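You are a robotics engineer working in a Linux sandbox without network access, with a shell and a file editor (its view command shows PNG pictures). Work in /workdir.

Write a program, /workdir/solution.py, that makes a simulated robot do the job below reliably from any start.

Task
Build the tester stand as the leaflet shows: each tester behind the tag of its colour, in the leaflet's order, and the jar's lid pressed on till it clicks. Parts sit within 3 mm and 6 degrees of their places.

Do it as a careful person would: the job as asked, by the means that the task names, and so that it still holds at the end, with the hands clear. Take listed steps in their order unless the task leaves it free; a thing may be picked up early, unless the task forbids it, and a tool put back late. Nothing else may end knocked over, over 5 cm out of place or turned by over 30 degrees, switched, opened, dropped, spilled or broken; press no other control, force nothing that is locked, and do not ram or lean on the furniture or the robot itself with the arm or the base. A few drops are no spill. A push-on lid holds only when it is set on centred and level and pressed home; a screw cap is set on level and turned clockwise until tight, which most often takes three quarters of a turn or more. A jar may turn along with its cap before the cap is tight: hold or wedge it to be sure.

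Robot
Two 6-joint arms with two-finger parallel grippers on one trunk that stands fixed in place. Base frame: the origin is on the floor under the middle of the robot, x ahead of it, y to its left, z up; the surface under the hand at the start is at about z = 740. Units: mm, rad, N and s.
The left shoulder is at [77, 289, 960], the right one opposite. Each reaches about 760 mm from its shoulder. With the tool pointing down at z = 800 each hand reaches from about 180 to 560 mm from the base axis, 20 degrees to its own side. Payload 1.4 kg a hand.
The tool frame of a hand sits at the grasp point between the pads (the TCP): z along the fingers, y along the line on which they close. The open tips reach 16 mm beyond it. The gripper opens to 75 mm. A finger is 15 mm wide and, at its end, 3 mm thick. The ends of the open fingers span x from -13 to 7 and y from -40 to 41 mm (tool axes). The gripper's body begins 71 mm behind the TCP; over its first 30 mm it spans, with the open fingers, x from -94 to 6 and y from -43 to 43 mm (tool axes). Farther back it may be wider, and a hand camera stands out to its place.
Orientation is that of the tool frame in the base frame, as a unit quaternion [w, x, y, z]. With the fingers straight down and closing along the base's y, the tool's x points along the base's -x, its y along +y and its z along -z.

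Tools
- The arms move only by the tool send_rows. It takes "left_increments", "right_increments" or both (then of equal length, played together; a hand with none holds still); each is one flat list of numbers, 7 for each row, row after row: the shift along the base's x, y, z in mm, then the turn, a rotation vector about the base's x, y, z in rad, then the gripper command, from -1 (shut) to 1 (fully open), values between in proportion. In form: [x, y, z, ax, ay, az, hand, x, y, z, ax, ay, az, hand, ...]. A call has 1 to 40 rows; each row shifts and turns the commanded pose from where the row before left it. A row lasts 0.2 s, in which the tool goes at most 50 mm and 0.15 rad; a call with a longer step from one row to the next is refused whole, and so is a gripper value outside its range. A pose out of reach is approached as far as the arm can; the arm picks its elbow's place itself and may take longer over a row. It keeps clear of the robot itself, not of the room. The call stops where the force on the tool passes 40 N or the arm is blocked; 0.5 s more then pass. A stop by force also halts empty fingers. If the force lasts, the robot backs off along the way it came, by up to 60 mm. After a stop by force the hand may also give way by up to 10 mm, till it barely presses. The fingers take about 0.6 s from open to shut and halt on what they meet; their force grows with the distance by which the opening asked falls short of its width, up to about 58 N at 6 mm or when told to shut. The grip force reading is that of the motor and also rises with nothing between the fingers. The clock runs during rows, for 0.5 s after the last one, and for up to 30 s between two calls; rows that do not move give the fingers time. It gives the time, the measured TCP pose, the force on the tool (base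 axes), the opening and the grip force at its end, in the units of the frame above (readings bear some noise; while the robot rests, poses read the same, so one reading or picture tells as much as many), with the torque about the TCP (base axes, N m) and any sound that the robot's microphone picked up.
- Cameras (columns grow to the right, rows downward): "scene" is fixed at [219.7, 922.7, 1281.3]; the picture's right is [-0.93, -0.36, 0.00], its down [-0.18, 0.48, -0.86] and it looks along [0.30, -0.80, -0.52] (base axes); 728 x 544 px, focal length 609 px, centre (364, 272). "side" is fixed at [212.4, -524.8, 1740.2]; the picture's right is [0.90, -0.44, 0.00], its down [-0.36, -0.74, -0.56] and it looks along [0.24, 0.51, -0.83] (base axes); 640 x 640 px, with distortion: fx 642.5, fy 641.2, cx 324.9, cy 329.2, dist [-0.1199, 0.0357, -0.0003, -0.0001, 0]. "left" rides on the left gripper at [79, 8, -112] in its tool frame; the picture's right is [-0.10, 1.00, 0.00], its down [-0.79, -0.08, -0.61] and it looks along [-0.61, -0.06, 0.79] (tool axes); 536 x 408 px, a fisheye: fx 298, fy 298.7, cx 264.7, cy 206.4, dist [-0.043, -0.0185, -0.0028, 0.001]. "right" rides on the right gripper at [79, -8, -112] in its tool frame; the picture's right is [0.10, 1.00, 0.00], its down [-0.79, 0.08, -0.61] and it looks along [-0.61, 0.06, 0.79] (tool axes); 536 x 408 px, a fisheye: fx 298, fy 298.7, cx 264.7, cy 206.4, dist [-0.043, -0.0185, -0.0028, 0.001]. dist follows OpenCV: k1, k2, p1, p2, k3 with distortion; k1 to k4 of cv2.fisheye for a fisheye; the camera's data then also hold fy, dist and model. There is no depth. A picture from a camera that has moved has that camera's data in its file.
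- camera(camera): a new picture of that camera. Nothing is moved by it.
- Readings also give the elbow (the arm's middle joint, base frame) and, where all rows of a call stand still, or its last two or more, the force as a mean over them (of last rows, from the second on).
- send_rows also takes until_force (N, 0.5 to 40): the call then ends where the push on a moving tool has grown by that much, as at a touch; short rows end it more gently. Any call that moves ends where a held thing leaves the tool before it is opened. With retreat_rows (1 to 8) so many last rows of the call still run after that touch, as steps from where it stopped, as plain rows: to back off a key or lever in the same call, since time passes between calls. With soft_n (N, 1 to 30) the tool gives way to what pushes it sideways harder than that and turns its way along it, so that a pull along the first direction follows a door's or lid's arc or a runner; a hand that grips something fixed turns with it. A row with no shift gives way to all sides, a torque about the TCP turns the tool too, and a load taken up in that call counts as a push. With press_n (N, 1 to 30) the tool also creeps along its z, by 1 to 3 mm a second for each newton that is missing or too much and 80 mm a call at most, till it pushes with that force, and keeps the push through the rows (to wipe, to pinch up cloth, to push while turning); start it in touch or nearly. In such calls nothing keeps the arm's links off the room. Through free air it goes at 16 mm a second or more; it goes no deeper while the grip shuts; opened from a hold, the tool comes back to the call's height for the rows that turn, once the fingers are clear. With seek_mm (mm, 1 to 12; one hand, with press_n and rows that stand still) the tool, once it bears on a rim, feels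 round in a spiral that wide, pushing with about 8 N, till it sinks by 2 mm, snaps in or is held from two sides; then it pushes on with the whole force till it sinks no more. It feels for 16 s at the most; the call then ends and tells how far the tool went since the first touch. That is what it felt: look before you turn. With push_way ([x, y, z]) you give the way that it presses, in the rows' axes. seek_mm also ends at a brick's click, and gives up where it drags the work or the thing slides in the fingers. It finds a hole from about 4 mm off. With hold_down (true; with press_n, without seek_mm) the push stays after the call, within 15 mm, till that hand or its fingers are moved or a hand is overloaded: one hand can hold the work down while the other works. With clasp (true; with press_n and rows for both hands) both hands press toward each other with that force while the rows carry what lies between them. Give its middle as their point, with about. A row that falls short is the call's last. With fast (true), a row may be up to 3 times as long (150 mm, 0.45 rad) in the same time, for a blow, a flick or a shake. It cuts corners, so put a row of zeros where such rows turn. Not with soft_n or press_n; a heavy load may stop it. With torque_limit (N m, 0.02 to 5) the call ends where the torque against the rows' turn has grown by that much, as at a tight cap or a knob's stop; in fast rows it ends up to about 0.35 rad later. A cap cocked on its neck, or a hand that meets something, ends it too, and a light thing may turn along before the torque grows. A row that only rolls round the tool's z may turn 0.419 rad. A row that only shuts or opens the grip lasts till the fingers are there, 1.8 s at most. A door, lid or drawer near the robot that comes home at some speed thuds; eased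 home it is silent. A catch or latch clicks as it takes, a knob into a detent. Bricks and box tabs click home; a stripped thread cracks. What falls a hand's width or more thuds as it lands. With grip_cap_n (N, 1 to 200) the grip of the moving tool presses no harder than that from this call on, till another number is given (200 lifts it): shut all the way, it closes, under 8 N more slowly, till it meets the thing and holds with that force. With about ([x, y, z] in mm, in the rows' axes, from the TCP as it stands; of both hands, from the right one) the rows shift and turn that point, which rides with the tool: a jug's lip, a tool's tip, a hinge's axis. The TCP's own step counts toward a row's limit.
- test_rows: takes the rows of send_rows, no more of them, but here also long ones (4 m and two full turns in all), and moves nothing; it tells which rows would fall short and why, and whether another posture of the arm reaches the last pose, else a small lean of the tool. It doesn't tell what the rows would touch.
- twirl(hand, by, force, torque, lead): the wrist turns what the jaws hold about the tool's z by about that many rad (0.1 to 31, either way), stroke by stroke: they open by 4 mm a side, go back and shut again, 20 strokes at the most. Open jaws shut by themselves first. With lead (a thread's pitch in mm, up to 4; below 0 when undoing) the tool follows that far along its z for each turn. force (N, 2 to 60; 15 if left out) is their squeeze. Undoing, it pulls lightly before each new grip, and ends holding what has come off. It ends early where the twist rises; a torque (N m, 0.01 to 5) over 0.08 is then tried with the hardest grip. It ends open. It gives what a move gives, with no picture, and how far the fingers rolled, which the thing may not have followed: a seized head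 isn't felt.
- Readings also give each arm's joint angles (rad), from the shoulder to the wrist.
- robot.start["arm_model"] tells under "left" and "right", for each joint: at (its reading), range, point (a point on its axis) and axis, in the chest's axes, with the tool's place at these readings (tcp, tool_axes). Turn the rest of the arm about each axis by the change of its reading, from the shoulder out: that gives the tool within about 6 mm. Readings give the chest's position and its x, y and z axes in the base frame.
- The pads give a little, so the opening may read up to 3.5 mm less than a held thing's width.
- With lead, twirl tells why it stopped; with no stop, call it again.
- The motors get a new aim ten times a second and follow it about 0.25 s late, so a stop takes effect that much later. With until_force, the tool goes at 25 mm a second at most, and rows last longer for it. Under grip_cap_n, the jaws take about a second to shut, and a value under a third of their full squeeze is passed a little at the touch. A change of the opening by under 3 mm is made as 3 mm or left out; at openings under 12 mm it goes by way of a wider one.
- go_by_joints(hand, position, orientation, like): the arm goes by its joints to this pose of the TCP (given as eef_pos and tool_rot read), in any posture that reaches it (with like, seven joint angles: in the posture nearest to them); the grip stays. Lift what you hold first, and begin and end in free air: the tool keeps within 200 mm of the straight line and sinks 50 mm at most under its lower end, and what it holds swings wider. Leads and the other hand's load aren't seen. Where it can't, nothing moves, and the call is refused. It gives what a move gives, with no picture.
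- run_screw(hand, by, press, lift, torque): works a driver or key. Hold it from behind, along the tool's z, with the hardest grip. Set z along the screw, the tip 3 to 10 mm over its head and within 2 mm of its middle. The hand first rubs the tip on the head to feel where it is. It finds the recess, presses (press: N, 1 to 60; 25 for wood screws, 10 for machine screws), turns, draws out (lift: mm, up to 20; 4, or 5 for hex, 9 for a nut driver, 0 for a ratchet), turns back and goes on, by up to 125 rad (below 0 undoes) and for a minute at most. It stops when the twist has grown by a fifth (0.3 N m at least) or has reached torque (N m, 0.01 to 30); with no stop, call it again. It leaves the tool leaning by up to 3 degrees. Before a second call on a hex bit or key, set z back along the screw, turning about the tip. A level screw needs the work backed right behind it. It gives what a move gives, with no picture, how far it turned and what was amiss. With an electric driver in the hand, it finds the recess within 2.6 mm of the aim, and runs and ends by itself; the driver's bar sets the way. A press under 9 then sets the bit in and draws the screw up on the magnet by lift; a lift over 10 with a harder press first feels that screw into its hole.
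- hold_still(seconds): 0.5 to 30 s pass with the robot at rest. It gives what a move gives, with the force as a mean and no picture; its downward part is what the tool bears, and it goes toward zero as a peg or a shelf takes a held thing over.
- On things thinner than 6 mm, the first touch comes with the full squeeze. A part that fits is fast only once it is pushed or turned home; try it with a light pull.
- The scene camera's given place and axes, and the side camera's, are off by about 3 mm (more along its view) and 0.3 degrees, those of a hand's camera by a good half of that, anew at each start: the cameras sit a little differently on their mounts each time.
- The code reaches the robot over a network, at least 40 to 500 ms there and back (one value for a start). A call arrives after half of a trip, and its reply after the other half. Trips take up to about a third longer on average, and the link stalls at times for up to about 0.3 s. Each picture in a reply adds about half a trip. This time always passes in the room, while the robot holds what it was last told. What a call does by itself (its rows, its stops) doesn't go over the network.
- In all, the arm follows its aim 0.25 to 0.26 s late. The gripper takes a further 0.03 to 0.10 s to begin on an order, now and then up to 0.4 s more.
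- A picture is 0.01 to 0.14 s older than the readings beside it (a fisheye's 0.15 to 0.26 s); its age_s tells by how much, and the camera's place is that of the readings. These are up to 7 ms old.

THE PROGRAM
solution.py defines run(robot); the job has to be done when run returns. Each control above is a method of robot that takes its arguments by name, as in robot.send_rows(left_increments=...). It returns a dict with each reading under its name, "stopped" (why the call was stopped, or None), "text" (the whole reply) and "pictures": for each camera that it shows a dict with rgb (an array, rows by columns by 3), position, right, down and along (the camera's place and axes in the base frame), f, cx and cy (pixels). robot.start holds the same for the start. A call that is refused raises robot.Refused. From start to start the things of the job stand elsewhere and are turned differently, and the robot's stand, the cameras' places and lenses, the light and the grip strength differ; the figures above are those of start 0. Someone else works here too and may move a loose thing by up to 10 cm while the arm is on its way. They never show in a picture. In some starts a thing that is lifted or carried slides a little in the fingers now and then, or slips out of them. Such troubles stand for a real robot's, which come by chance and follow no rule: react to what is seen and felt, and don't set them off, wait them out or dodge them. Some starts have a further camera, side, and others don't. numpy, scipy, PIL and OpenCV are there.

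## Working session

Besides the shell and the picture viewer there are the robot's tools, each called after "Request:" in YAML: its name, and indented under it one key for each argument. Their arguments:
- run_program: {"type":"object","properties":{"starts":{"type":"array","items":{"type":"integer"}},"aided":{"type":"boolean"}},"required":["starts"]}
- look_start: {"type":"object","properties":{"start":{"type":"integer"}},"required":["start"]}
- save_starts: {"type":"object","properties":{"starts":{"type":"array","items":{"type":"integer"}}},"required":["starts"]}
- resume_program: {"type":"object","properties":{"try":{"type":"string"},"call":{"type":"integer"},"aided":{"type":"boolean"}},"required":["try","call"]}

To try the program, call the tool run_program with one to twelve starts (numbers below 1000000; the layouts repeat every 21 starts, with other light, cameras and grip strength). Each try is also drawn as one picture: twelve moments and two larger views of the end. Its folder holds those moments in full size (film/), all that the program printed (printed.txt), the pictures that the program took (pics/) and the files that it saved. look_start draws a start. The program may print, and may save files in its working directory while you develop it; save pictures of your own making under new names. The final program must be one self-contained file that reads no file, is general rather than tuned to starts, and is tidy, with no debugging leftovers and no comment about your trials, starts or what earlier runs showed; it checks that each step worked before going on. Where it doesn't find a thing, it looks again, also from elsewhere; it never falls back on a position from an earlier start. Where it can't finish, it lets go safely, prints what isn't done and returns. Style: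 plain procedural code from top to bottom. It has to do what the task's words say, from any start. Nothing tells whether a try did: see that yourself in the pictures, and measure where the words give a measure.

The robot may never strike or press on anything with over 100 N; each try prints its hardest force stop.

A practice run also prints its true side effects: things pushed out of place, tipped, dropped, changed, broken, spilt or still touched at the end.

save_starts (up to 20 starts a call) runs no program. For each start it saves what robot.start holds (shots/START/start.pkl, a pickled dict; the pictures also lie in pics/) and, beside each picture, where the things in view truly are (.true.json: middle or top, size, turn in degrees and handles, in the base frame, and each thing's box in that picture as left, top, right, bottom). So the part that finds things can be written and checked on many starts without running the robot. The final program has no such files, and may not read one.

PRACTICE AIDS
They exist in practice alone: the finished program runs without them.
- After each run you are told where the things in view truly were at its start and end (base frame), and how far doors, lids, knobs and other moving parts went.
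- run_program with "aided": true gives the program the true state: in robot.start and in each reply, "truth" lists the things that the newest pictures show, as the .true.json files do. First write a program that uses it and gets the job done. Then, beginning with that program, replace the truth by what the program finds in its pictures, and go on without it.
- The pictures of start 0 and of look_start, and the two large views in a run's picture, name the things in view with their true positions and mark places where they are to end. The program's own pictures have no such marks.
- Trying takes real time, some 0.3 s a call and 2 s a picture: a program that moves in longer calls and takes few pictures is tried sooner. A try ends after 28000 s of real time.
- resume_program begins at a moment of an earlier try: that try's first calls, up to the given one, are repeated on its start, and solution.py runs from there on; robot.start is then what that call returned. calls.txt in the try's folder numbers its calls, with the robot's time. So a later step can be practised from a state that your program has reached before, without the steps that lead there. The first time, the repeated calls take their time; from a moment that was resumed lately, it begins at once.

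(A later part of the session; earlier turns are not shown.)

View /workdir/viz/v.png

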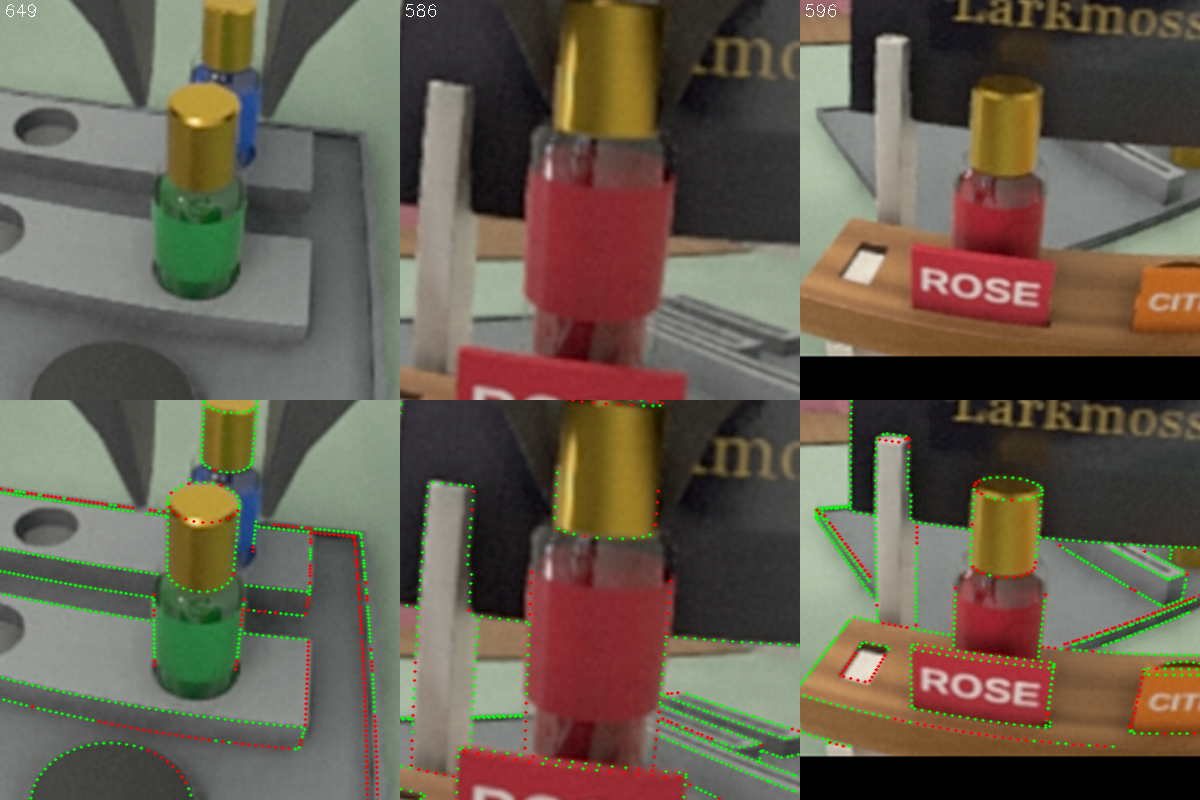

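```bash
cd /workdir && wc -l src/*.py && cat src/p1_geo.py src/p2_model.py
```

```text
   71 src/dev.py
  206 src/p1_geo.py
  217 src/p2_model.py
  360 src/p3_sight.py
  262 src/p4_arm.py
  186 src/p5_find.py
  133 src/p6_plan.py
  227 src/p7_hand.py
  178 src/p8_drag.py
   26 src/p9_job.py
 1866 total
"""Builds the tester stand.

Every thing has a 3D model whose edges are fitted to the pictures. One Kalman
filter holds the poses of the things, of the cameras and the errors of the
arms' joints. The arms are soft, so they are driven as springs: a command is
the wanted joint angle, plus the joint's lag, plus what a wanted push needs.

Units are mm, N and rad; angles written as plain numbers are degrees.
"""
import itertools

import cv2
import numpy as np
from scipy.ndimage import map_coordinates
from scipy.spatial import ConvexHull

TABLE = 740.0
HANDS = ('left', 'right')
COLOURS = ('red', 'orange', 'yellow', 'green', 'blue', 'purple')
UP = np.array([0.0, 0.0, 1.0])
RNG = np.random.default_rng(0)


# ---------------------------------------------------------------- geometry

def norm(v):
    return np.linalg.norm(v, axis=-1)


def unit(v):
    return np.asarray(v, float) / (norm(v)[..., None] + 1e-12)


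def rot(vector):
    return cv2.Rodrigues(np.array(vector, float))[0]


def rotvec(R):
    v = np.array([R[2, 1] - R[1, 2], R[0, 2] - R[2, 0], R[1, 0] - R[0, 1]]) / 2
    sine, cosine = norm(v), (np.trace(R) - 1) / 2
    if cosine < -0.999:
        return cv2.Rodrigues(np.ascontiguousarray(R))[0].ravel()
    return v * np.arctan2(sine, cosine) / max(sine, 1e-12)


def pose(p=(0, 0, 0), R=np.eye(3)):
    T = np.eye(4)
    T[:3, :3], T[:3, 3] = R, p
    return T


def shift(x=0.0, y=0.0, z=0.0):
    return pose((x, y, z))


def turn(x=0.0, y=0.0, z=0.0):
    """A rotation vector in degrees, as a pose."""
    return pose(R=rot(np.radians([x, y, z])))


def inv(T):
    return pose(-T[:3, :3].T @ T[:3, 3], T[:3, :3].T)


def apply(T, points):
    return np.asarray(points, float) @ T[:3, :3].T + T[:3, 3]


def blend(A, B, f):
    step = rotvec(B[:3, :3] @ A[:3, :3].T)
    return pose(A[:3, 3] + f * (B[:3, 3] - A[:3, 3]), rot(f * step) @ A[:3, :3])


def apart(A, B):
    """Distance (mm) and angle (degrees) between two poses."""
    return norm(A[:3, 3] - B[:3, 3]), np.degrees(norm(rotvec(A[:3, :3].T @ B[:3, :3])))


def yaw_of(T):
    return np.degrees(np.arctan2(T[1, 0], T[0, 0]))


def wrap(degrees):
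    return (degrees + 180) % 360 - 180


def pointing(heading, tilt):
    """A tool that points down, leans ahead by tilt and closes across its heading."""
    return turn(z=heading) @ turn(y=180 - tilt)


def twist(W):
    """Maps a small shift and turn in the frame W to a twist about the world's origin."""
    A = np.zeros((6, 6))
    A[:3, :3] = A[3:, 3:] = W[:3, :3]
    A[:3, 3:] = np.cross(W[:3, 3], W[:3, :3].T).T
    return A


def camera_pose(pic):
    u, _, v = np.linalg.svd(np.stack([pic['right'], pic['down'], pic['along']], 1))
    return pose(pic['position'], u @ v)


def radial(pic, r):
    """The lens's distortion factor at an angle (fisheye) or at a tangent."""
    d = pic.get('dist')
    if d is None:
        return 1.0
    terms = d[:4] if pic.get('model') == 'fisheye' else (d[0], d[1], d[4])
    return np.polyval([*terms[::-1], 1], r * r)


def project(pic, P):
    """Pixels of points given in the camera's frame."""
    side = norm(P[..., :2]) + 1e-9
    if pic.get('model') == 'fisheye':
        r = np.arctan2(side, P[..., 2])
    else:
        r = np.minimum(side / np.maximum(P[..., 2], 1e-3), 1.3)
    uv = P[..., :2] * (r * radial(pic, r) / side)[..., None]
    return uv * [pic['f'], pic.get('fy', pic['f'])] + [pic['cx'] - 0.5, pic['cy'] - 0.5]


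def sight_line(pic, pixels):
    uv = (pixels - [pic['cx'] - 0.5, pic['cy'] - 0.5]) / [pic['f'], pic.get('fy', pic['f'])]
    r = seen = norm(uv) + 1e-9
    for _ in range(8):
        r = np.minimum(seen / radial(pic, r), 1.5)
    angle = r if pic.get('model') == 'fisheye' else np.arctan(r)
    return np.concatenate([uv * (np.sin(angle) / seen)[..., None], np.cos(angle)[..., None]], -1)


# -------------------------------------------------------------- kinematics

ROBOT = {}
ARM = {}
NODES = {}
JOINTS = [0, 1, 3, 4, 5, 6]
STRAIGHT_ELBOW, ARM_LENGTH = 0.24, 516.0


def chain(hand, q):
    """The tool's pose, and the joints' axes and points, at the joint angles q."""
    arm = ARM[hand]
    T, axes, points = NODES['mount ' + hand]['T'], [], []
    for axis, point, angle in zip(arm['axis'], arm['point'], q - arm['at']):
        axes.append(T[:3, :3] @ axis)
        points.append(T[:3, :3] @ point + T[:3, 3])
        R = rot(axis * angle)
        T = T @ pose(point - R @ point, R)
    return T @ arm['tool'], np.array(axes), np.array(points)


def jacobian(hand, q, about=None):
    T, axes, points = chain(hand, q)
    about = T[:3, 3] if about is None else about
    return T, np.vstack([np.cross(axes, about - points).T, axes.T])


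def offset(hand):
    """Turns a pose as it is read into one of the arm where it truly stands."""
    return NODES['mount ' + hand]['T'] @ inv(ARM[hand]['chest'])


def joint_limits(hand):
    """The usable range. The elbow stays bent, as the hand strays where the arm is nearly straight."""
    error, (x, y, _) = NODES[hand]['T'], offset(hand)[:3, 3]
    low, high = ARM[hand]['range'] + [np.maximum(error, 0), np.minimum(error, 0)]
    low[2] = STRAIGHT_ELBOW + 2 * np.arccos(1 - (6 + max(0, x + 0.3 * abs(y))) / ARM_LENGTH)
    return low, high


def solve(hand, goal, q=None, limits=None):
    """Joint angles for a tool pose, and by how much (mm) they miss it. Out of reach, the tool leans."""
    if q is None:
        q = np.array([-np.radians(bearing(hand, goal[:3, 3])), 0.9, 1.3, 0.5, 1.57, 0.0])
    scale, before = np.array([1, 1, 1, 60, 60, 60.0]), np.inf
    low, high = joint_limits(hand) if limits is None else limits
    for step in range(40):
        T, J = jacobian(hand, q)
        error = np.r_[goal[:3, 3] - T[:3, 3], rotvec(goal[:3, :3] @ T[:3, :3].T)] * scale
        miss, J = norm(error), J * scale[:, None]
        if miss < 0.005 or (step > 8 and miss > 0.97 * before):
            break
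        for _ in range(2):
            move = J.T @ np.linalg.solve(J @ J.T + np.eye(6) * (0.3 + 2 * miss), error)
            J = J * ~((q <= low) & (move < 0) | (q >= high) & (move > 0))
        q, before = np.clip(q + move / max(1, abs(move).max() / 0.5), low, high), miss
    return q, norm(error[:3]) + 3.5 * norm(error[3:])


def nearest(hand, goal):
    """The pose that the hand takes when it is sent to a goal."""
    return chain(hand, solve(hand, goal)[0])[0]


def bearing(hand, point):
    x, y = (point - ARM[hand]['base'])[:2]
    return np.degrees(np.arctan2(y, x))


def slack(hand, q):
    """How far (rad) the joints are from their limits."""
    low, high = joint_limits(hand)
    return min((q - low).min(), (high - q).min())


# ------------------------------------------------------------------ models
# A shape is a list of convex solids with points along their edges. A thing's
# frame lies in the middle of its foot, with its front towards -y.

PAINT = dict(
    table=(128, 160, 135), wall=(165, 178, 165), stone=(185, 165, 147), well=(142, 120, 105),
    slot=(70, 57, 48), wood=(132, 96, 56), hole=(54, 40, 20), white=(205, 220, 206),
    board=(42, 44, 44), tray=(83, 93, 91), rail=(106, 121, 117), gold=(165, 140, 35),
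    brass=(150, 130, 30), dark=(55, 40, 15), lid=(50, 56, 53), glass=(135, 146, 143), beans=(45, 35, 27),
    paper=(150, 165, 150), finger=(45, 50, 45), red=(181, 52, 58), orange=(215, 120, 42),
    yellow=(206, 194, 38), green=(46, 148, 66), blue=(48, 102, 200), purple=(118, 68, 175))
SIDE_LIGHT = dict(glass=0.9, finger=1.0, paper=1.0, white=0.75, board=0.82, wood=0.64, gold=0.68)


def hull(corners, paint, edges=True):
    corners = np.array(corners, float)
    body = ConvexHull(corners)
    planes = np.unique(body.equations.round(6) + 0.0, axis=0)
    corners = corners[body.vertices]
    on = abs(corners @ planes[:, :3].T + planes[:, 3]) < 1e-3
    pairs = [(corners[i], corners[j]) for i in range(len(corners)) for j in range(i)
             if edges and (on[i] & on[j]).sum() >= 2]
    return dict(planes=planes, corners=corners, paint=paint, edges=pairs)


def box(xs, ys, zs, paint, edges=True):
    return hull(list(itertools.product(xs, ys, zs)), paint, edges)


def cylinder(x, y, zs, r, paint, rims=None, outline=True):
    return dict(cylinder=(x, y, *zs, r), corners=[(x - r, y - r, zs[0]), (x + r, y + r, zs[1])],
                paint=paint, rims=zs if rims is None else rims, outline=outline)


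def patch(xs, ys, z, paint):
    solid = box(xs, ys, (z - 1, z + 0.02), paint)
    solid['edges'] = [(a, b) for a, b in solid['edges'] if min(a[2], b[2]) > z]
    return solid


def disc(x, y, z, r, paint, floor=None):
    """The mouth of a round hole; floor is the depth and the paint of its bottom."""
    return dict(cylinder(x, y, (z - 1, z + 0.02), r, paint, [z], False), floor=floor)


def span(half, middle=0.0):
    return middle - half, middle + half


def skin(solid):
    """A few points on a solid, for telling whether it hits something."""
    if 'cylinder' in solid:
        x, y, low, high, r = solid['cylinder']
        return [(x + r * np.cos(a), y + r * np.sin(a), z)
                for a in np.radians(range(0, 360, 45)) for z in (low, (low + high) / 2, high)]
    return np.vstack([solid['corners']] + [np.linspace(a, b, 2 + int(norm(b - a) / 14))[1:-1]
                                           for a, b in solid['edges']])


def shape(solids):
    lines = []
    for solid in solids:
        for a, b in solid.get('edges', []):
            count = max(2, int(norm(b - a) / 2))
            f = (np.arange(count) + 0.5) / count
            lines.append((a + f[:, None] * (b - a), unit(b - a), 0))
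        if 'cylinder' in solid:
            x, y, low, high, r = solid['cylinder']
            angle = np.linspace(0, 2 * np.pi, int(r * 3), endpoint=False)
            ring = np.c_[np.cos(angle), np.sin(angle), 0 * angle]
            lines += [((x, y, z) + r * ring, np.cross(UP, ring), 0) for z in solid['rims']]
            if solid['outline']:
                axis = (x, y, 0) + np.arange(low + 1, high, 2)[:, None] * UP
                lines += [(axis, UP, -r), (axis, UP, r)]
    lines = lines or [(np.zeros((0, 3)), UP, 0)]
    corners = np.vstack([solid['corners'] for solid in solids])
    return dict(
        solids=solids, low=corners.min(0), high=corners.max(0),
        skin=np.vstack([skin(solid) for solid in solids]),
        points=np.vstack([p for p, _, _ in lines]),
        tangents=np.vstack([np.broadcast_to(t, p.shape) for p, t, _ in lines]),
        outline=np.concatenate([np.full(len(p), float(r)) for p, _, r in lines]),
        edge=np.concatenate([np.full(len(p), k) for k, (p, _, _) in enumerate(lines)]))


def plinth_solids():
    solids = [box(span(115), span(95), (0, 20), 'stone')]
    for side in (-1, 1):
        solids += [patch(span(4.25, 95 * side), span(60.25, 28), 20, 'slot'),
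                   disc(84 * side, -65, 20, 20.4, 'well')]
    return solids + [patch(span(16.3, 36 * (k % 3 - 1)), span(8.9, -54 - 21 * (k // 3)), 20, colour)
                     for k, colour in enumerate(COLOURS)]


def step_solids():
    solids = [box(span(108), span(24), (0, 16), 'wood')]
    solids += [patch(span(4.35, x), span(10.3), 16, 'hole') for x in (-95, 95)]
    for x in (-58, 0, 58):
        solids += [disc(x, 7, 16, 12.9, 'hole'), patch(span(18.4, x), span(1.8, -16), 16, 'hole')]
    return solids


def side_solids():
    blocks = [((-60, -10), (0, 42)), ((-10, 40), (0, 76)), ((40, 60), (0, 137)),
              ((40, 47.5), (137, 155)), ((52.5, 60), (137, 155))]
    solids = [box(span(4), ys, zs, 'white') for ys, zs in blocks]
    for y, z in ((-35, 42), (15, 76)):
        outline = ((10, 0), (10, 12.5), (8.5, 14))
        solids.append(hull([(x, y + sign * w, z + h) for x in span(4) for sign in (-1, 1)
                            for w, h in outline], 'white'))
    return solids


def tray_solids(x, front, back, rails):
    rim = [((-x, 3 - x), (front, back)), ((x - 3, x), (front, back)),
           (span(x - 3), (front, front + 3)), (span(x - 3), (back - 3, back))]
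    return ([box(span(x - 3), (front + 3, back - 3), (0, 6), 'tray', False)]
            + [box(xs, ys, (0, 9), 'tray') for xs, ys in rim]
            + [box(xs, ys, (6, top), 'rail') for xs, ys, top in rails])


FINGER = np.array([(-50, 4.4, 23.3, -67.5), (-12, 0.3, 7.5, -27), (15, 0, 2.6, -5.8)])


def finger_solids(side):
    """FINGER lists levels: the tool's z, inner face, outer face and back edge."""
    rings = [[(x, side * y, z) for x in (6.5, back) for y in (inner, outer)]
             for z, inner, outer, back in FINGER]
    return [hull(rings[0] + rings[1], 'finger'), hull(rings[1] + rings[2], 'finger'),
            box((-94, 7), (side * 3.3, side * 24), (-70, -50), 'finger', False)]


SHAPES = {name: shape(solids) for name, solids in {
    'plinth': plinth_solids(),
    'step': step_solids(),
    'side': side_solids(),
    'board': [box(span(111), span(2), (10, 60), 'board')]
             + [box(xs, span(2), (0, 10), 'board') for xs in ((-111, -99.4), span(90.6), (99.4, 111))],
    'cup': [cylinder(0, 0, (0, 49), 18.7, 'brass', [0]), cylinder(0, 0, (49, 50), 19.6, 'brass', [50], False),
            disc(0, 0, 50, 17.4, 'dark'),
            cylinder(0, 0, (50, 80), 11, 'paper', [], False)],
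    'jar': [cylinder(0, 0, (2, 32), 20, 'glass', [2]), cylinder(0, 0, (32, 42), 18.3, 'glass', [42]),
            disc(0, 0, 42, 16.3, 'glass', (12, 'beans'))],
    'lid': [cylinder(0, 0, (0, 13.2), 20.8, 'lid')],
    'left tray': tray_solids(129.5, -172, 107.3, [(span(120), span(9.3), 27.4)]
                             + [((-123, 13), span(11, y), 19.6) for y in (45, 88)]),
    'right tray': tray_solids(128.3, -183, 94, [(span(105), span(18.2, y), 18) for y in (0, 60.5)]
                              + [(span(105), span(8, y), 16) for y in (-114, -154)]),
    **{'tag ' + c: [box(span(17.8), span(1.4), (0.15, 29.85), c)] for c in COLOURS},
    **{'tester ' + c: [cylinder(0, 0, (0, 42), 12.4, c, []), cylinder(0, 0, (50, 72), 8.8, 'gold')]
       for c in COLOURS},
    'finger +': finger_solids(1),
    'finger -': finger_solids(-1),
    'palm': [box((-90, 8), span(44), (-88, -62), 'finger', False),
             cylinder(-45, 0, (-280, -88), 36, 'finger', [], False)],
}.items()}


def crossing(solid, eye, rays):
    """Where rays enter and leave a solid, and the normal at the entry."""
    if 'planes' in solid:
        normals = solid['planes'][:, :3]
        rate = rays @ normals.T
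        t = -(normals @ eye + solid['planes'][:, 3]) / np.where(abs(rate) < 1e-9, 1e-9, rate)
        entries = np.where(rate <= -1e-9, t, -np.inf)
        return entries.max(1), np.where(rate > -1e-9, t, np.inf).min(1), normals[entries.argmax(1)]
    x, y, low, high, r = solid['cylinder']
    flat, p = rays * [1, 1, 0], (eye - (x, y, 0)) * [1, 1, 0]
    a, b = (flat ** 2).sum(1) + 1e-12, flat @ p
    square = b * b - a * (p @ p - r * r)
    root = np.sqrt(np.maximum(square, 0))
    rise = np.where(abs(rays[:, 2]) < 1e-9, 1e-9, rays[:, 2])
    ends = np.sort([(low - eye[2]) / rise, (high - eye[2]) / rise], 0)
    wall = (-b - root) / a
    normal = np.where((wall > ends[0])[:, None], (p + wall[:, None] * flat) / r,
                      -np.sign(rise)[:, None] * UP)
    leave = np.where(square > 0, np.minimum((root - b) / a, ends[1]), -np.inf)
    return np.maximum(wall, ends[0]), leave, normal


def cast(items, eye, rays):
    """Depth, colour and item number along rays; items are (shape, pose) pairs."""
    depth = np.minimum((TABLE - eye[2]) / np.minimum(rays[:, 2], -1e-3), 5000)
    spot = eye + depth[:, None] * rays
    on_table = (spot[:, 0] > 130) & (spot[:, 0] < 950) & (abs(spot[:, 1] - 80) < 650)
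    colour = np.where(on_table[:, None], PAINT['table'], PAINT['wall']).astype(float)
    item = np.full(len(rays), -1)
    for k, (form, W) in enumerate(items):
        origin, local = (eye - W[:3, 3]) @ W[:3, :3], rays @ W[:3, :3]
        rate = 1 / np.where(abs(local) < 1e-9, 1e-9, local)
        a, b = (form['low'] - origin) * rate, (form['high'] - origin) * rate
        enter, leave = np.minimum(a, b).max(1), np.maximum(a, b).min(1)
        near = np.nonzero((enter < leave) & (leave > 0) & (enter < depth))[0]
        for solid in form['solids'] if len(near) else []:
            enter, leave, normal = crossing(solid, origin, local[near])
            met = (enter < leave) & (enter > 0) & (enter < depth[near])
            dim = SIDE_LIGHT.get(solid['paint'], 0.56)
            light = dim + (1 - dim) * np.maximum(normal[met] @ W[2, :3], -0.3)
            depth[near[met]], item[near[met]] = enter[met], k
            colour[near[met]] = light[:, None] * PAINT[solid['paint']]
            if solid.get('floor'):
                (x, y, _, top, r), (deep, paint), down = solid['cylinder'], solid['floor'], local[near[met]]
                spot = origin + down * (top - deep - origin[2]) / down[:, 2:]
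                colour[near[met][norm(spot[:, :2] - (x, y)) < r]] = PAINT[paint]
    return depth, colour, item


def distance(solid, points):
    """About how far points lie outside a solid."""
    if 'planes' in solid:
        beyond = points @ solid['planes'][:, :3].T + solid['planes'][:, 3]
    else:
        x, y, low, high, r = solid['cylinder']
        beyond = np.c_[norm(points[:, :2] - (x, y)) - r, low - points[:, 2], points[:, 2] - high]
    return norm(np.maximum(beyond, 0)) + np.minimum(beyond.max(1), 0)
```

```bash
cd /workdir && cat src/p3_sight.py
```

```text
# ------------------------------------------------------------------ filter
# Each node hangs on a parent (None is the room) and has six error states: a
# small shift and turn in its own frame, or, for a hand, its joints' errors.

BELIEF = {'cov': np.zeros((0, 0))}


def spread(x, y, z, about_x, about_y, about_z):
    return np.diag(np.r_[x, y, z, np.radians([about_x, about_y, about_z])] ** 2)


def on_surface(mm, degrees):
    return spread(mm, mm, 0.1, 0.03, 0.03, degrees)


def put(name, parent, T, cov, socket=False):
    """Sets a node anew, with no memory of what was known of it."""
    if name not in NODES:
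        start = len(BELIEF['cov'])
        kind = name if name in SHAPES else name.split()[0]
        NODES[name] = dict(states=slice(start, start + 6), shape=SHAPES.get(kind), lost=False, seen=True)
        BELIEF['cov'] = np.pad(BELIEF['cov'], (0, 6))
    NODES[name].update(parent=parent, T=T, socket=socket)
    states = NODES[name]['states']
    BELIEF['cov'][states], BELIEF['cov'][:, states] = 0, 0
    loosen(name, cov)


def loosen(name, cov):
    states = NODES[name]['states']
    BELIEF['cov'][states, states] += cov


def joints(hand):
    """The true joint angles, as far as they are known."""
    return ARM[hand]['read'] + NODES[hand]['T']


def where(name):
    if name is None:
        return np.eye(4)
    if name in HANDS:
        return chain(name, joints(name))[0]
    return where(NODES[name]['parent']) @ NODES[name]['T']


def lineage(name):
    return [] if name is None else [name] + lineage(NODES[name]['parent'])


def leverage(name):
    """The node's twist in the room for each error state."""
    A = np.zeros((6, len(BELIEF['cov'])))
    for link in lineage(name):
        if link in HANDS:
            A[:, NODES[link]['states']] = jacobian(link, joints(link), np.zeros(3))[1]
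            link = 'mount ' + link
        A[:, NODES[link]['states']] = twist(where(link))
    return A


def hang(name, parent):
    """Gives a node a new parent and leaves it where it is."""
    W, F = where(name), np.eye(len(BELIEF['cov']))
    F[NODES[name]['states']] = np.linalg.solve(twist(W), leverage(name) - leverage(parent))
    BELIEF['cov'] = F @ BELIEF['cov'] @ F.T
    NODES[name].update(parent=parent, T=inv(where(parent)) @ W)


def correct(errors):
    for name, node in NODES.items():
        e = errors[node['states']]
        node['T'] = node['T'] + e if name in HANDS else node['T'] @ pose(e[:3], rot(e[3:]))


def constrain(H, wanted, sigma):
    """A Kalman update: H times the errors is measured as wanted."""
    cov = BELIEF['cov']
    gain = np.linalg.solve(H @ cov @ H.T + np.diag(np.square(sigma)), H @ cov).T
    correct(gain @ wanted)
    cov = cov - gain @ H @ cov
    BELIEF['cov'] = (cov + cov.T) / 2


def drift(hand):
    """The joints' errors change as the arm moves."""
    arm = ARM[hand]
    moved, arm['looked'] = abs(arm['read'] - arm['looked']), arm['read']
    moved[1:4] += 0.3 * norm(moved[1:4])
    change = np.minimum(0.022 * moved, (0.007, 0.009, 0.015, 0.012, 0.01, 0.01))
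    loosen(hand, np.diag(np.minimum(moved, 0.0025) ** 2 + change ** 2 + 1e-8))


def remember():
    return BELIEF['cov'].copy(), {name: dict(node) for name, node in NODES.items()}


def restore(memory):
    BELIEF['cov'] = memory[0].copy()
    for name, node in memory[1].items():
        NODES[name].update(node)


def things():
    return [name for name, node in NODES.items()
            if node['shape'] and not any(NODES[link]['lost'] for link in lineage(name))]


def scenery():
    """Shapes and poses of all things and of both hands, by name."""
    items = {name: (NODES[name]['shape'], where(name)) for name in things()}
    for hand in HANDS:
        T, half = where(hand), ARM[hand]['opening'] / 2
        items[hand + ' +'] = SHAPES['finger +'], T @ shift(y=half)
        items[hand + ' -'] = SHAPES['finger -'], T @ shift(y=-half)
        items[hand + ' palm'] = SHAPES['palm'], T
    return items


# ------------------------------------------------------------------- sight

def log_colour(colour):
    return np.log(colour + 10.0)


def subset(samples, keep):
    return {key: value[keep] for key, value in samples.items()}


def inside(pic, pixels, border=4):
    size = np.array(pic['rgb'].shape[1::-1])
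    ok = ((pixels > border) & (pixels < size - 1 - border)).all(-1)
    return ok & (norm(pixels - size / 2) < 275) if pic.get('model') == 'fisheye' else ok


def edge_samples(pic, names, items, spacing=3.0):
    """Points on the edges that the picture should show, with their contrast.

    Along a faint outline the light decides which side is the brighter one.
    """
    C, keys, rows = where(pic['node']), list(items), []
    eye, to_camera, models = C[:3, 3], inv(C), list(items.values())
    for name in names:
        form, W = items[name]
        local, r = form['points'].copy(), form['outline']
        toward = (apply(inv(W), eye) - local) * [1, 1, 0]
        lean = np.minimum(abs(r) / (norm(toward) + 1e-9), 1)
        local += ((abs(r) * lean)[:, None] * unit(toward)
                  + (r * np.sqrt(1 - lean ** 2))[:, None] * np.cross(UP, unit(toward)))
        P = apply(W, local)
        Pc = apply(to_camera, P)
        pixel = project(pic, Pc)
        along = project(pic, Pc + form['tangents'] @ (to_camera @ W)[:3, :3].T) - pixel
        ok = (inside(pic, pixel) | ('wide' in pic)) & (Pc[:, 2] > 0.45 * norm(Pc)) & (norm(along) * norm(Pc) > 0.24 * pic['f'])
        ok &= np.diff(np.floor(np.cumsum(2 * norm(along)) / spacing), prepend=-1) > 0
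        k = keys.index(name)
        rows.append((np.full(ok.sum(), k), 1000 * k + form['edge'][ok], P[ok], pixel[ok],
                     unit(along[ok])[:, ::-1] * [-1, 1]))
    s = dict(zip(('item', 'edge', 'point', 'pixel', 'normal'), map(np.concatenate, zip(*rows))))
    s['range'] = norm(s['point'] - eye)
    s = subset(s, cast(models, eye, unit(s['point'] - eye))[0] > s['range'] - 0.6)
    beside = s['pixel'][:, None] + np.array([-2.5, -0.4, 0.4, 2.5])[:, None] * s['normal'][:, None]
    depth, colour, item = cast(models, eye, sight_line(pic, beside.reshape(-1, 2)) @ C[:3, :3].T)
    depth, colour, item = depth.reshape(-1, 4), log_colour(colour).reshape(-1, 4, 3), item.reshape(-1, 4)
    step, own = colour[:, 2] - colour[:, 1], item == s['item'][:, None]
    outline = (abs(depth[:, 1] - depth[:, 2]) > 5) | (item[:, 1] != item[:, 2])
    s['faint'] = outline & (norm(step) < 0.6)
    s['contrast'] = np.where(s['faint'], 0.6, norm(step))
    s['hue'], s['level'] = unit(step), np.exp(colour[:, 1:3].mean(1))
    clean = norm(colour[:, 3] - colour[:, 0] - step) < 0.35 * s['contrast']
    s['shading'] = (np.ptp(step, axis=1) < 0.15) & own[:, 1:3].all(1) & (s['contrast'] < 1.3) & ~s['faint']
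    s['sure'] = (np.where(clean, 1, 0.25) * np.where(s['shading'], 0.25, 1) * np.where(s['faint'], 0.6, 1)
                 * np.clip(s['contrast'] / 0.6, 0, 1))
    s['name'] = np.array(keys)[s['item']]
    covered = ((depth < s['range'][:, None] - 6) & ~own).any(1)
    return subset(s, (s['contrast'] > 0.22) & ~covered)


def colours_at(pic, blur, pixels):
    if blur not in pic:
        pic[blur] = cv2.GaussianBlur(pic['rgb'].astype(np.float32), (0, 0), blur)
    flat = pixels.reshape(-1, 2).astype(np.float32)
    grid = np.pad(flat, ((0, 256 - len(flat) % 256), (0, 0))).reshape(-1, 256, 2)
    values = cv2.remap(pic[blur], grid, None, cv2.INTER_LINEAR, borderMode=cv2.BORDER_REPLICATE)
    return values.reshape(-1, 3)[:len(flat)].reshape(*pixels.shape[:-1], 3)


def find_edges(pic, s, reach):
    """For each sample, the offset (pixels) to the best fitting edge and its quality."""
    offsets = np.arange(-reach - 1.5, reach + 1.51, 0.5)
    across = s['pixel'][:, None] + offsets[:, None] * s['normal'][:, None]
    along = (s['normal'][:, ::-1] * [1, -1])[:, None]
    profile = sum(colours_at(pic, 0.7, across + a * along) for a in (-1.2, 0, 1.2)) / 3
    rise = (profile[:, 4:] - profile[:, :-4]) / s['level'][:, None]
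    change, offsets = log_colour(profile[:, 4:]) - log_colour(profile[:, :-4]), offsets[2:-2]
    slope, match = (np.where(s['faint'][:, None], norm(v), np.einsum('nsc,nc->ns', v, s['hue'])) for v in (rise, change))
    quality = np.clip(match / (0.3 * s['contrast'][:, None]), 0, 1.3)
    quality *= (match > 0.5 * norm(change)) & (match > 0.05 + 0.05 * s['faint'][:, None])
    peak = (slope[:, 1:-1] >= slope[:, :-2]) & (slope[:, 1:-1] > slope[:, 2:])
    score = quality[:, 1:-1] * peak * np.exp(-0.5 * (offsets[1:-1] / reach) ** 2)
    row, best = np.arange(len(score)), score.argmax(1) + 1
    a, b, c = slope[row, best - 1], slope[row, best], slope[row, best + 1]
    offset = offsets[best] + 0.25 * (a - c) / np.minimum(a - 2 * b + c, -1e-9)
    found = score.max(1) > 0.1
    return np.where(found, offset, 0), np.where(found, np.minimum(quality[row, best], 1), 0)


def edge_scores(pic, s, pixels, blur):
    """How well the samples fit (up to 1) when moved to each set of pixels."""
    change = (log_colour(colours_at(pic, blur, pixels + s['normal'] * blur))
              - log_colour(colours_at(pic, blur, pixels - s['normal'] * blur)))
    size = norm(change)
    match = np.where(s['faint'], np.minimum(size - 0.05, 0.17), 1.5 * np.einsum('znc,nc->zn', change, s['hue']) - 0.5 * size)
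    return np.clip(match / (0.35 * s['contrast']), -0.3, 1) @ s['sure'] / s['sure'].sum()


def pixel_leverage(pic, s, root):
    """How the samples' pixels move with z, where the errors are root times z."""
    C, own = where(pic['node']), leverage(pic['node'])
    Pc = apply(inv(C), s['point'])
    J = np.stack([project(pic, Pc + 0.1 * C[k, :3]) - s['pixel'] for k in range(3)], -1) * 10
    J = np.concatenate([J, np.cross(s['point'][:, None], J)], -1)
    B = np.zeros((len(J), 2, root.shape[1]))
    for name in np.unique(s['name']):
        node, mine = name if name in NODES else name.split()[0], s['name'] == name
        B[mine] = J[mine] @ ((leverage(node) - own) @ root)
    return B


def sweep(pic, s, root):
    """A coarse random search over the errors that move the edges most."""
    s = subset(s, RNG.permutation(len(s['item']))[:250])
    B = pixel_leverage(pic, s, root)
    _, size, ways = np.linalg.svd(B.reshape(-1, B.shape[2]) / np.sqrt(len(B)), full_matrices=False)
    ways, size = ways[size > 0.7], size[size > 0.7]
    if not len(size):
        return np.zeros(B.shape[2])
    B, best, width, blur = B @ ways.T, np.zeros((1, len(size))), 1.3 * size, 4.0
    while width.max() > 0.4:
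        blur = min(blur, max(1.0, 2 ** np.round(np.log2(width.max() / 3))))
        tries = best[RNG.integers(len(best), size=400)] + RNG.normal(size=(400, len(size))) * width / size
        tries = np.vstack([best, tries])
        score = edge_scores(pic, s, s['pixel'] + np.einsum('nak,zk->zna', B, tries), blur)
        best = tries[np.argsort(0.006 * (tries ** 2).sum(1) - score)[:10]]
        width = np.minimum(width, 0.55 * width.max())
    return best[0] @ ways


def fit(pic, names, enough=0.5):
    """Fits the named things to a picture and returns the share of edges that agree.

    The filter is left as it was unless that share is enough.
    """
    memory, size = remember(), len(BELIEF['cov'])
    root, z = np.linalg.cholesky(BELIEF['cov'] + 1e-11 * np.eye(size)), np.zeros(size)
    for reach in (0, 3, 2, 1.5):
        s = edge_samples(pic, names, scenery(), 2.0 if len(names) == 1 else 3.0)
        if s['sure'].sum() < 10:
            restore(memory)
            return UNSEEN
        if not reach:
            move = sweep(pic, s, root)
        else:
            offset, quality = find_edges(pic, s, reach)
            H = np.einsum('na,nak->nk', s['normal'], pixel_leverage(pic, s, root))
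            _, edge, count = np.unique(s['edge'], return_inverse=True, return_counts=True)
            item = np.unique(s['item'], return_inverse=True)[1]
            trust = np.array([TRUST.get(name.split()[-1], 1.0) for name in s['name']])
            shared = 0.15 ** 2 + (0.15 * pic['f'] / s['range']) ** 2
            base = quality * trust * s['sure'] / (0.4 ** 2 + count[edge] * shared)
            telling = s['sure'] * np.where((s['faint'] | s['shading']) & (quality == 0), 0.4, 1)
            move = np.zeros(size)
            for again in range(4):
                error = offset - H @ move
                good = (quality > 0) & (abs(error) < np.maximum(1.2, np.where(s['name'] == 'cup', 2, 1) * pic['f'] / s['range']))
                weight = base / (1 + (error / (0.3 * reach)) ** 2)
                if again or reach < 3:
                    agreeing = np.bincount(item, good * telling) / np.bincount(item, telling)
                    weight *= np.clip(5 * agreeing - 1.5, 0.01, 1)[item]
                normal = np.eye(size) + H.T * weight @ H
                move = np.linalg.solve(normal, H.T * weight @ offset - z)
        z += move
        correct(root @ move)
    share = np.average(good, weights=telling)
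    if share < enough:
        restore(memory)
    else:
        cov = root @ np.linalg.solve(normal, root.T)
        BELIEF['cov'] = (cov + cov.T) / 2
    return share


UNSEEN = -1.0
TRUST = {'+': 0.1, '-': 0.1, 'tray': 0.3, 'jar': 0.4}


def snap(camera):
    """A new picture; one from a hand that is still creeping is taken again."""
    for _ in range(4):
        pic = dict(ROBOT['link'].camera(camera=camera)['pictures'][camera], node='camera ' + camera)
        if camera not in HANDS:
            break
        arm = ARM[camera]
        before, arm['pose'] = arm['pose'], camera_pose(pic) @ inv(arm['bracket'])
        arm['read'] = solve(camera, offset(camera) @ arm['pose'], arm['read'], arm['stops'])[0]
        if apart(before, arm['pose'])[0] < 1.2:
            break
    for hand in HANDS:
        drift(hand)
    return pic


def family(name):
    return [member for member in things() if name in lineage(member)]


def freedom(name, mm):
    """How a thing may have shifted unseen: between the fingers, in its socket or on its floor."""
    if NODES[name]['parent'] in HANDS:
        A = twist(inv(NODES[name]['T']))
        return A @ spread(mm, mm / 3, mm, mm / 2, 2 * mm, mm / 2) @ A.T
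    if NODES[name]['socket']:
        return spread(mm / 3, mm / 3, mm / 3, mm, mm, mm / 3)
    return on_surface(mm, mm)


def fit_shifted(pic, name):
    """Fits a thing, giving it more freedom only where that fits clearly better."""
    memory, best = remember(), (2 * UNSEEN, None)
    for mm in (0, 2, 6):
        restore(memory)
        loosen(name, freedom(name, mm))
        share = fit(pic, family(name))
        if share > best[0] + 0.08 and (share > 0.6 or not mm):
            best = share, remember()
        if not UNSEEN < best[0] < 0.88:
            break
    restore(best[1])
    return best[0]


def look(camera, *wanted):
    """Takes a picture and fits the known things to it, largest group first, then the wanted ones."""
    pic, items, shares = snap(camera), scenery(), {}
    for name in things():
        loosen(name, spread(0.03, 0.03, 0.003, 0.001, 0.001, 0.02))
    groups = {root: [name for name in family(root) if name not in wanted] for root in things()
              if NODES[root]['parent'] is None and root not in wanted}
    sizes = {root: edge_samples(pic, names, items)['sure'].sum() for root, names in groups.items()}
    roots = [root for root in sorted(sizes, key=sizes.get, reverse=True) if sizes[root] > 15]
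    for enough in (0.6, 0.5):
        shares = {root: fit(pic, groups[root], enough) for root in roots}
        if not shares or max(shares.values()) > enough or camera not in HANDS:
            break
        loosen(camera, np.eye(6) * 0.012 ** 2)
    pic['astray'] = [root for root in roots if UNSEEN < shares[root] < 0.4 and sizes[root] > 50]
    pic['share'] = {**shares, **{name: fit_shifted(pic, name) for name in wanted}}
    return pic
```

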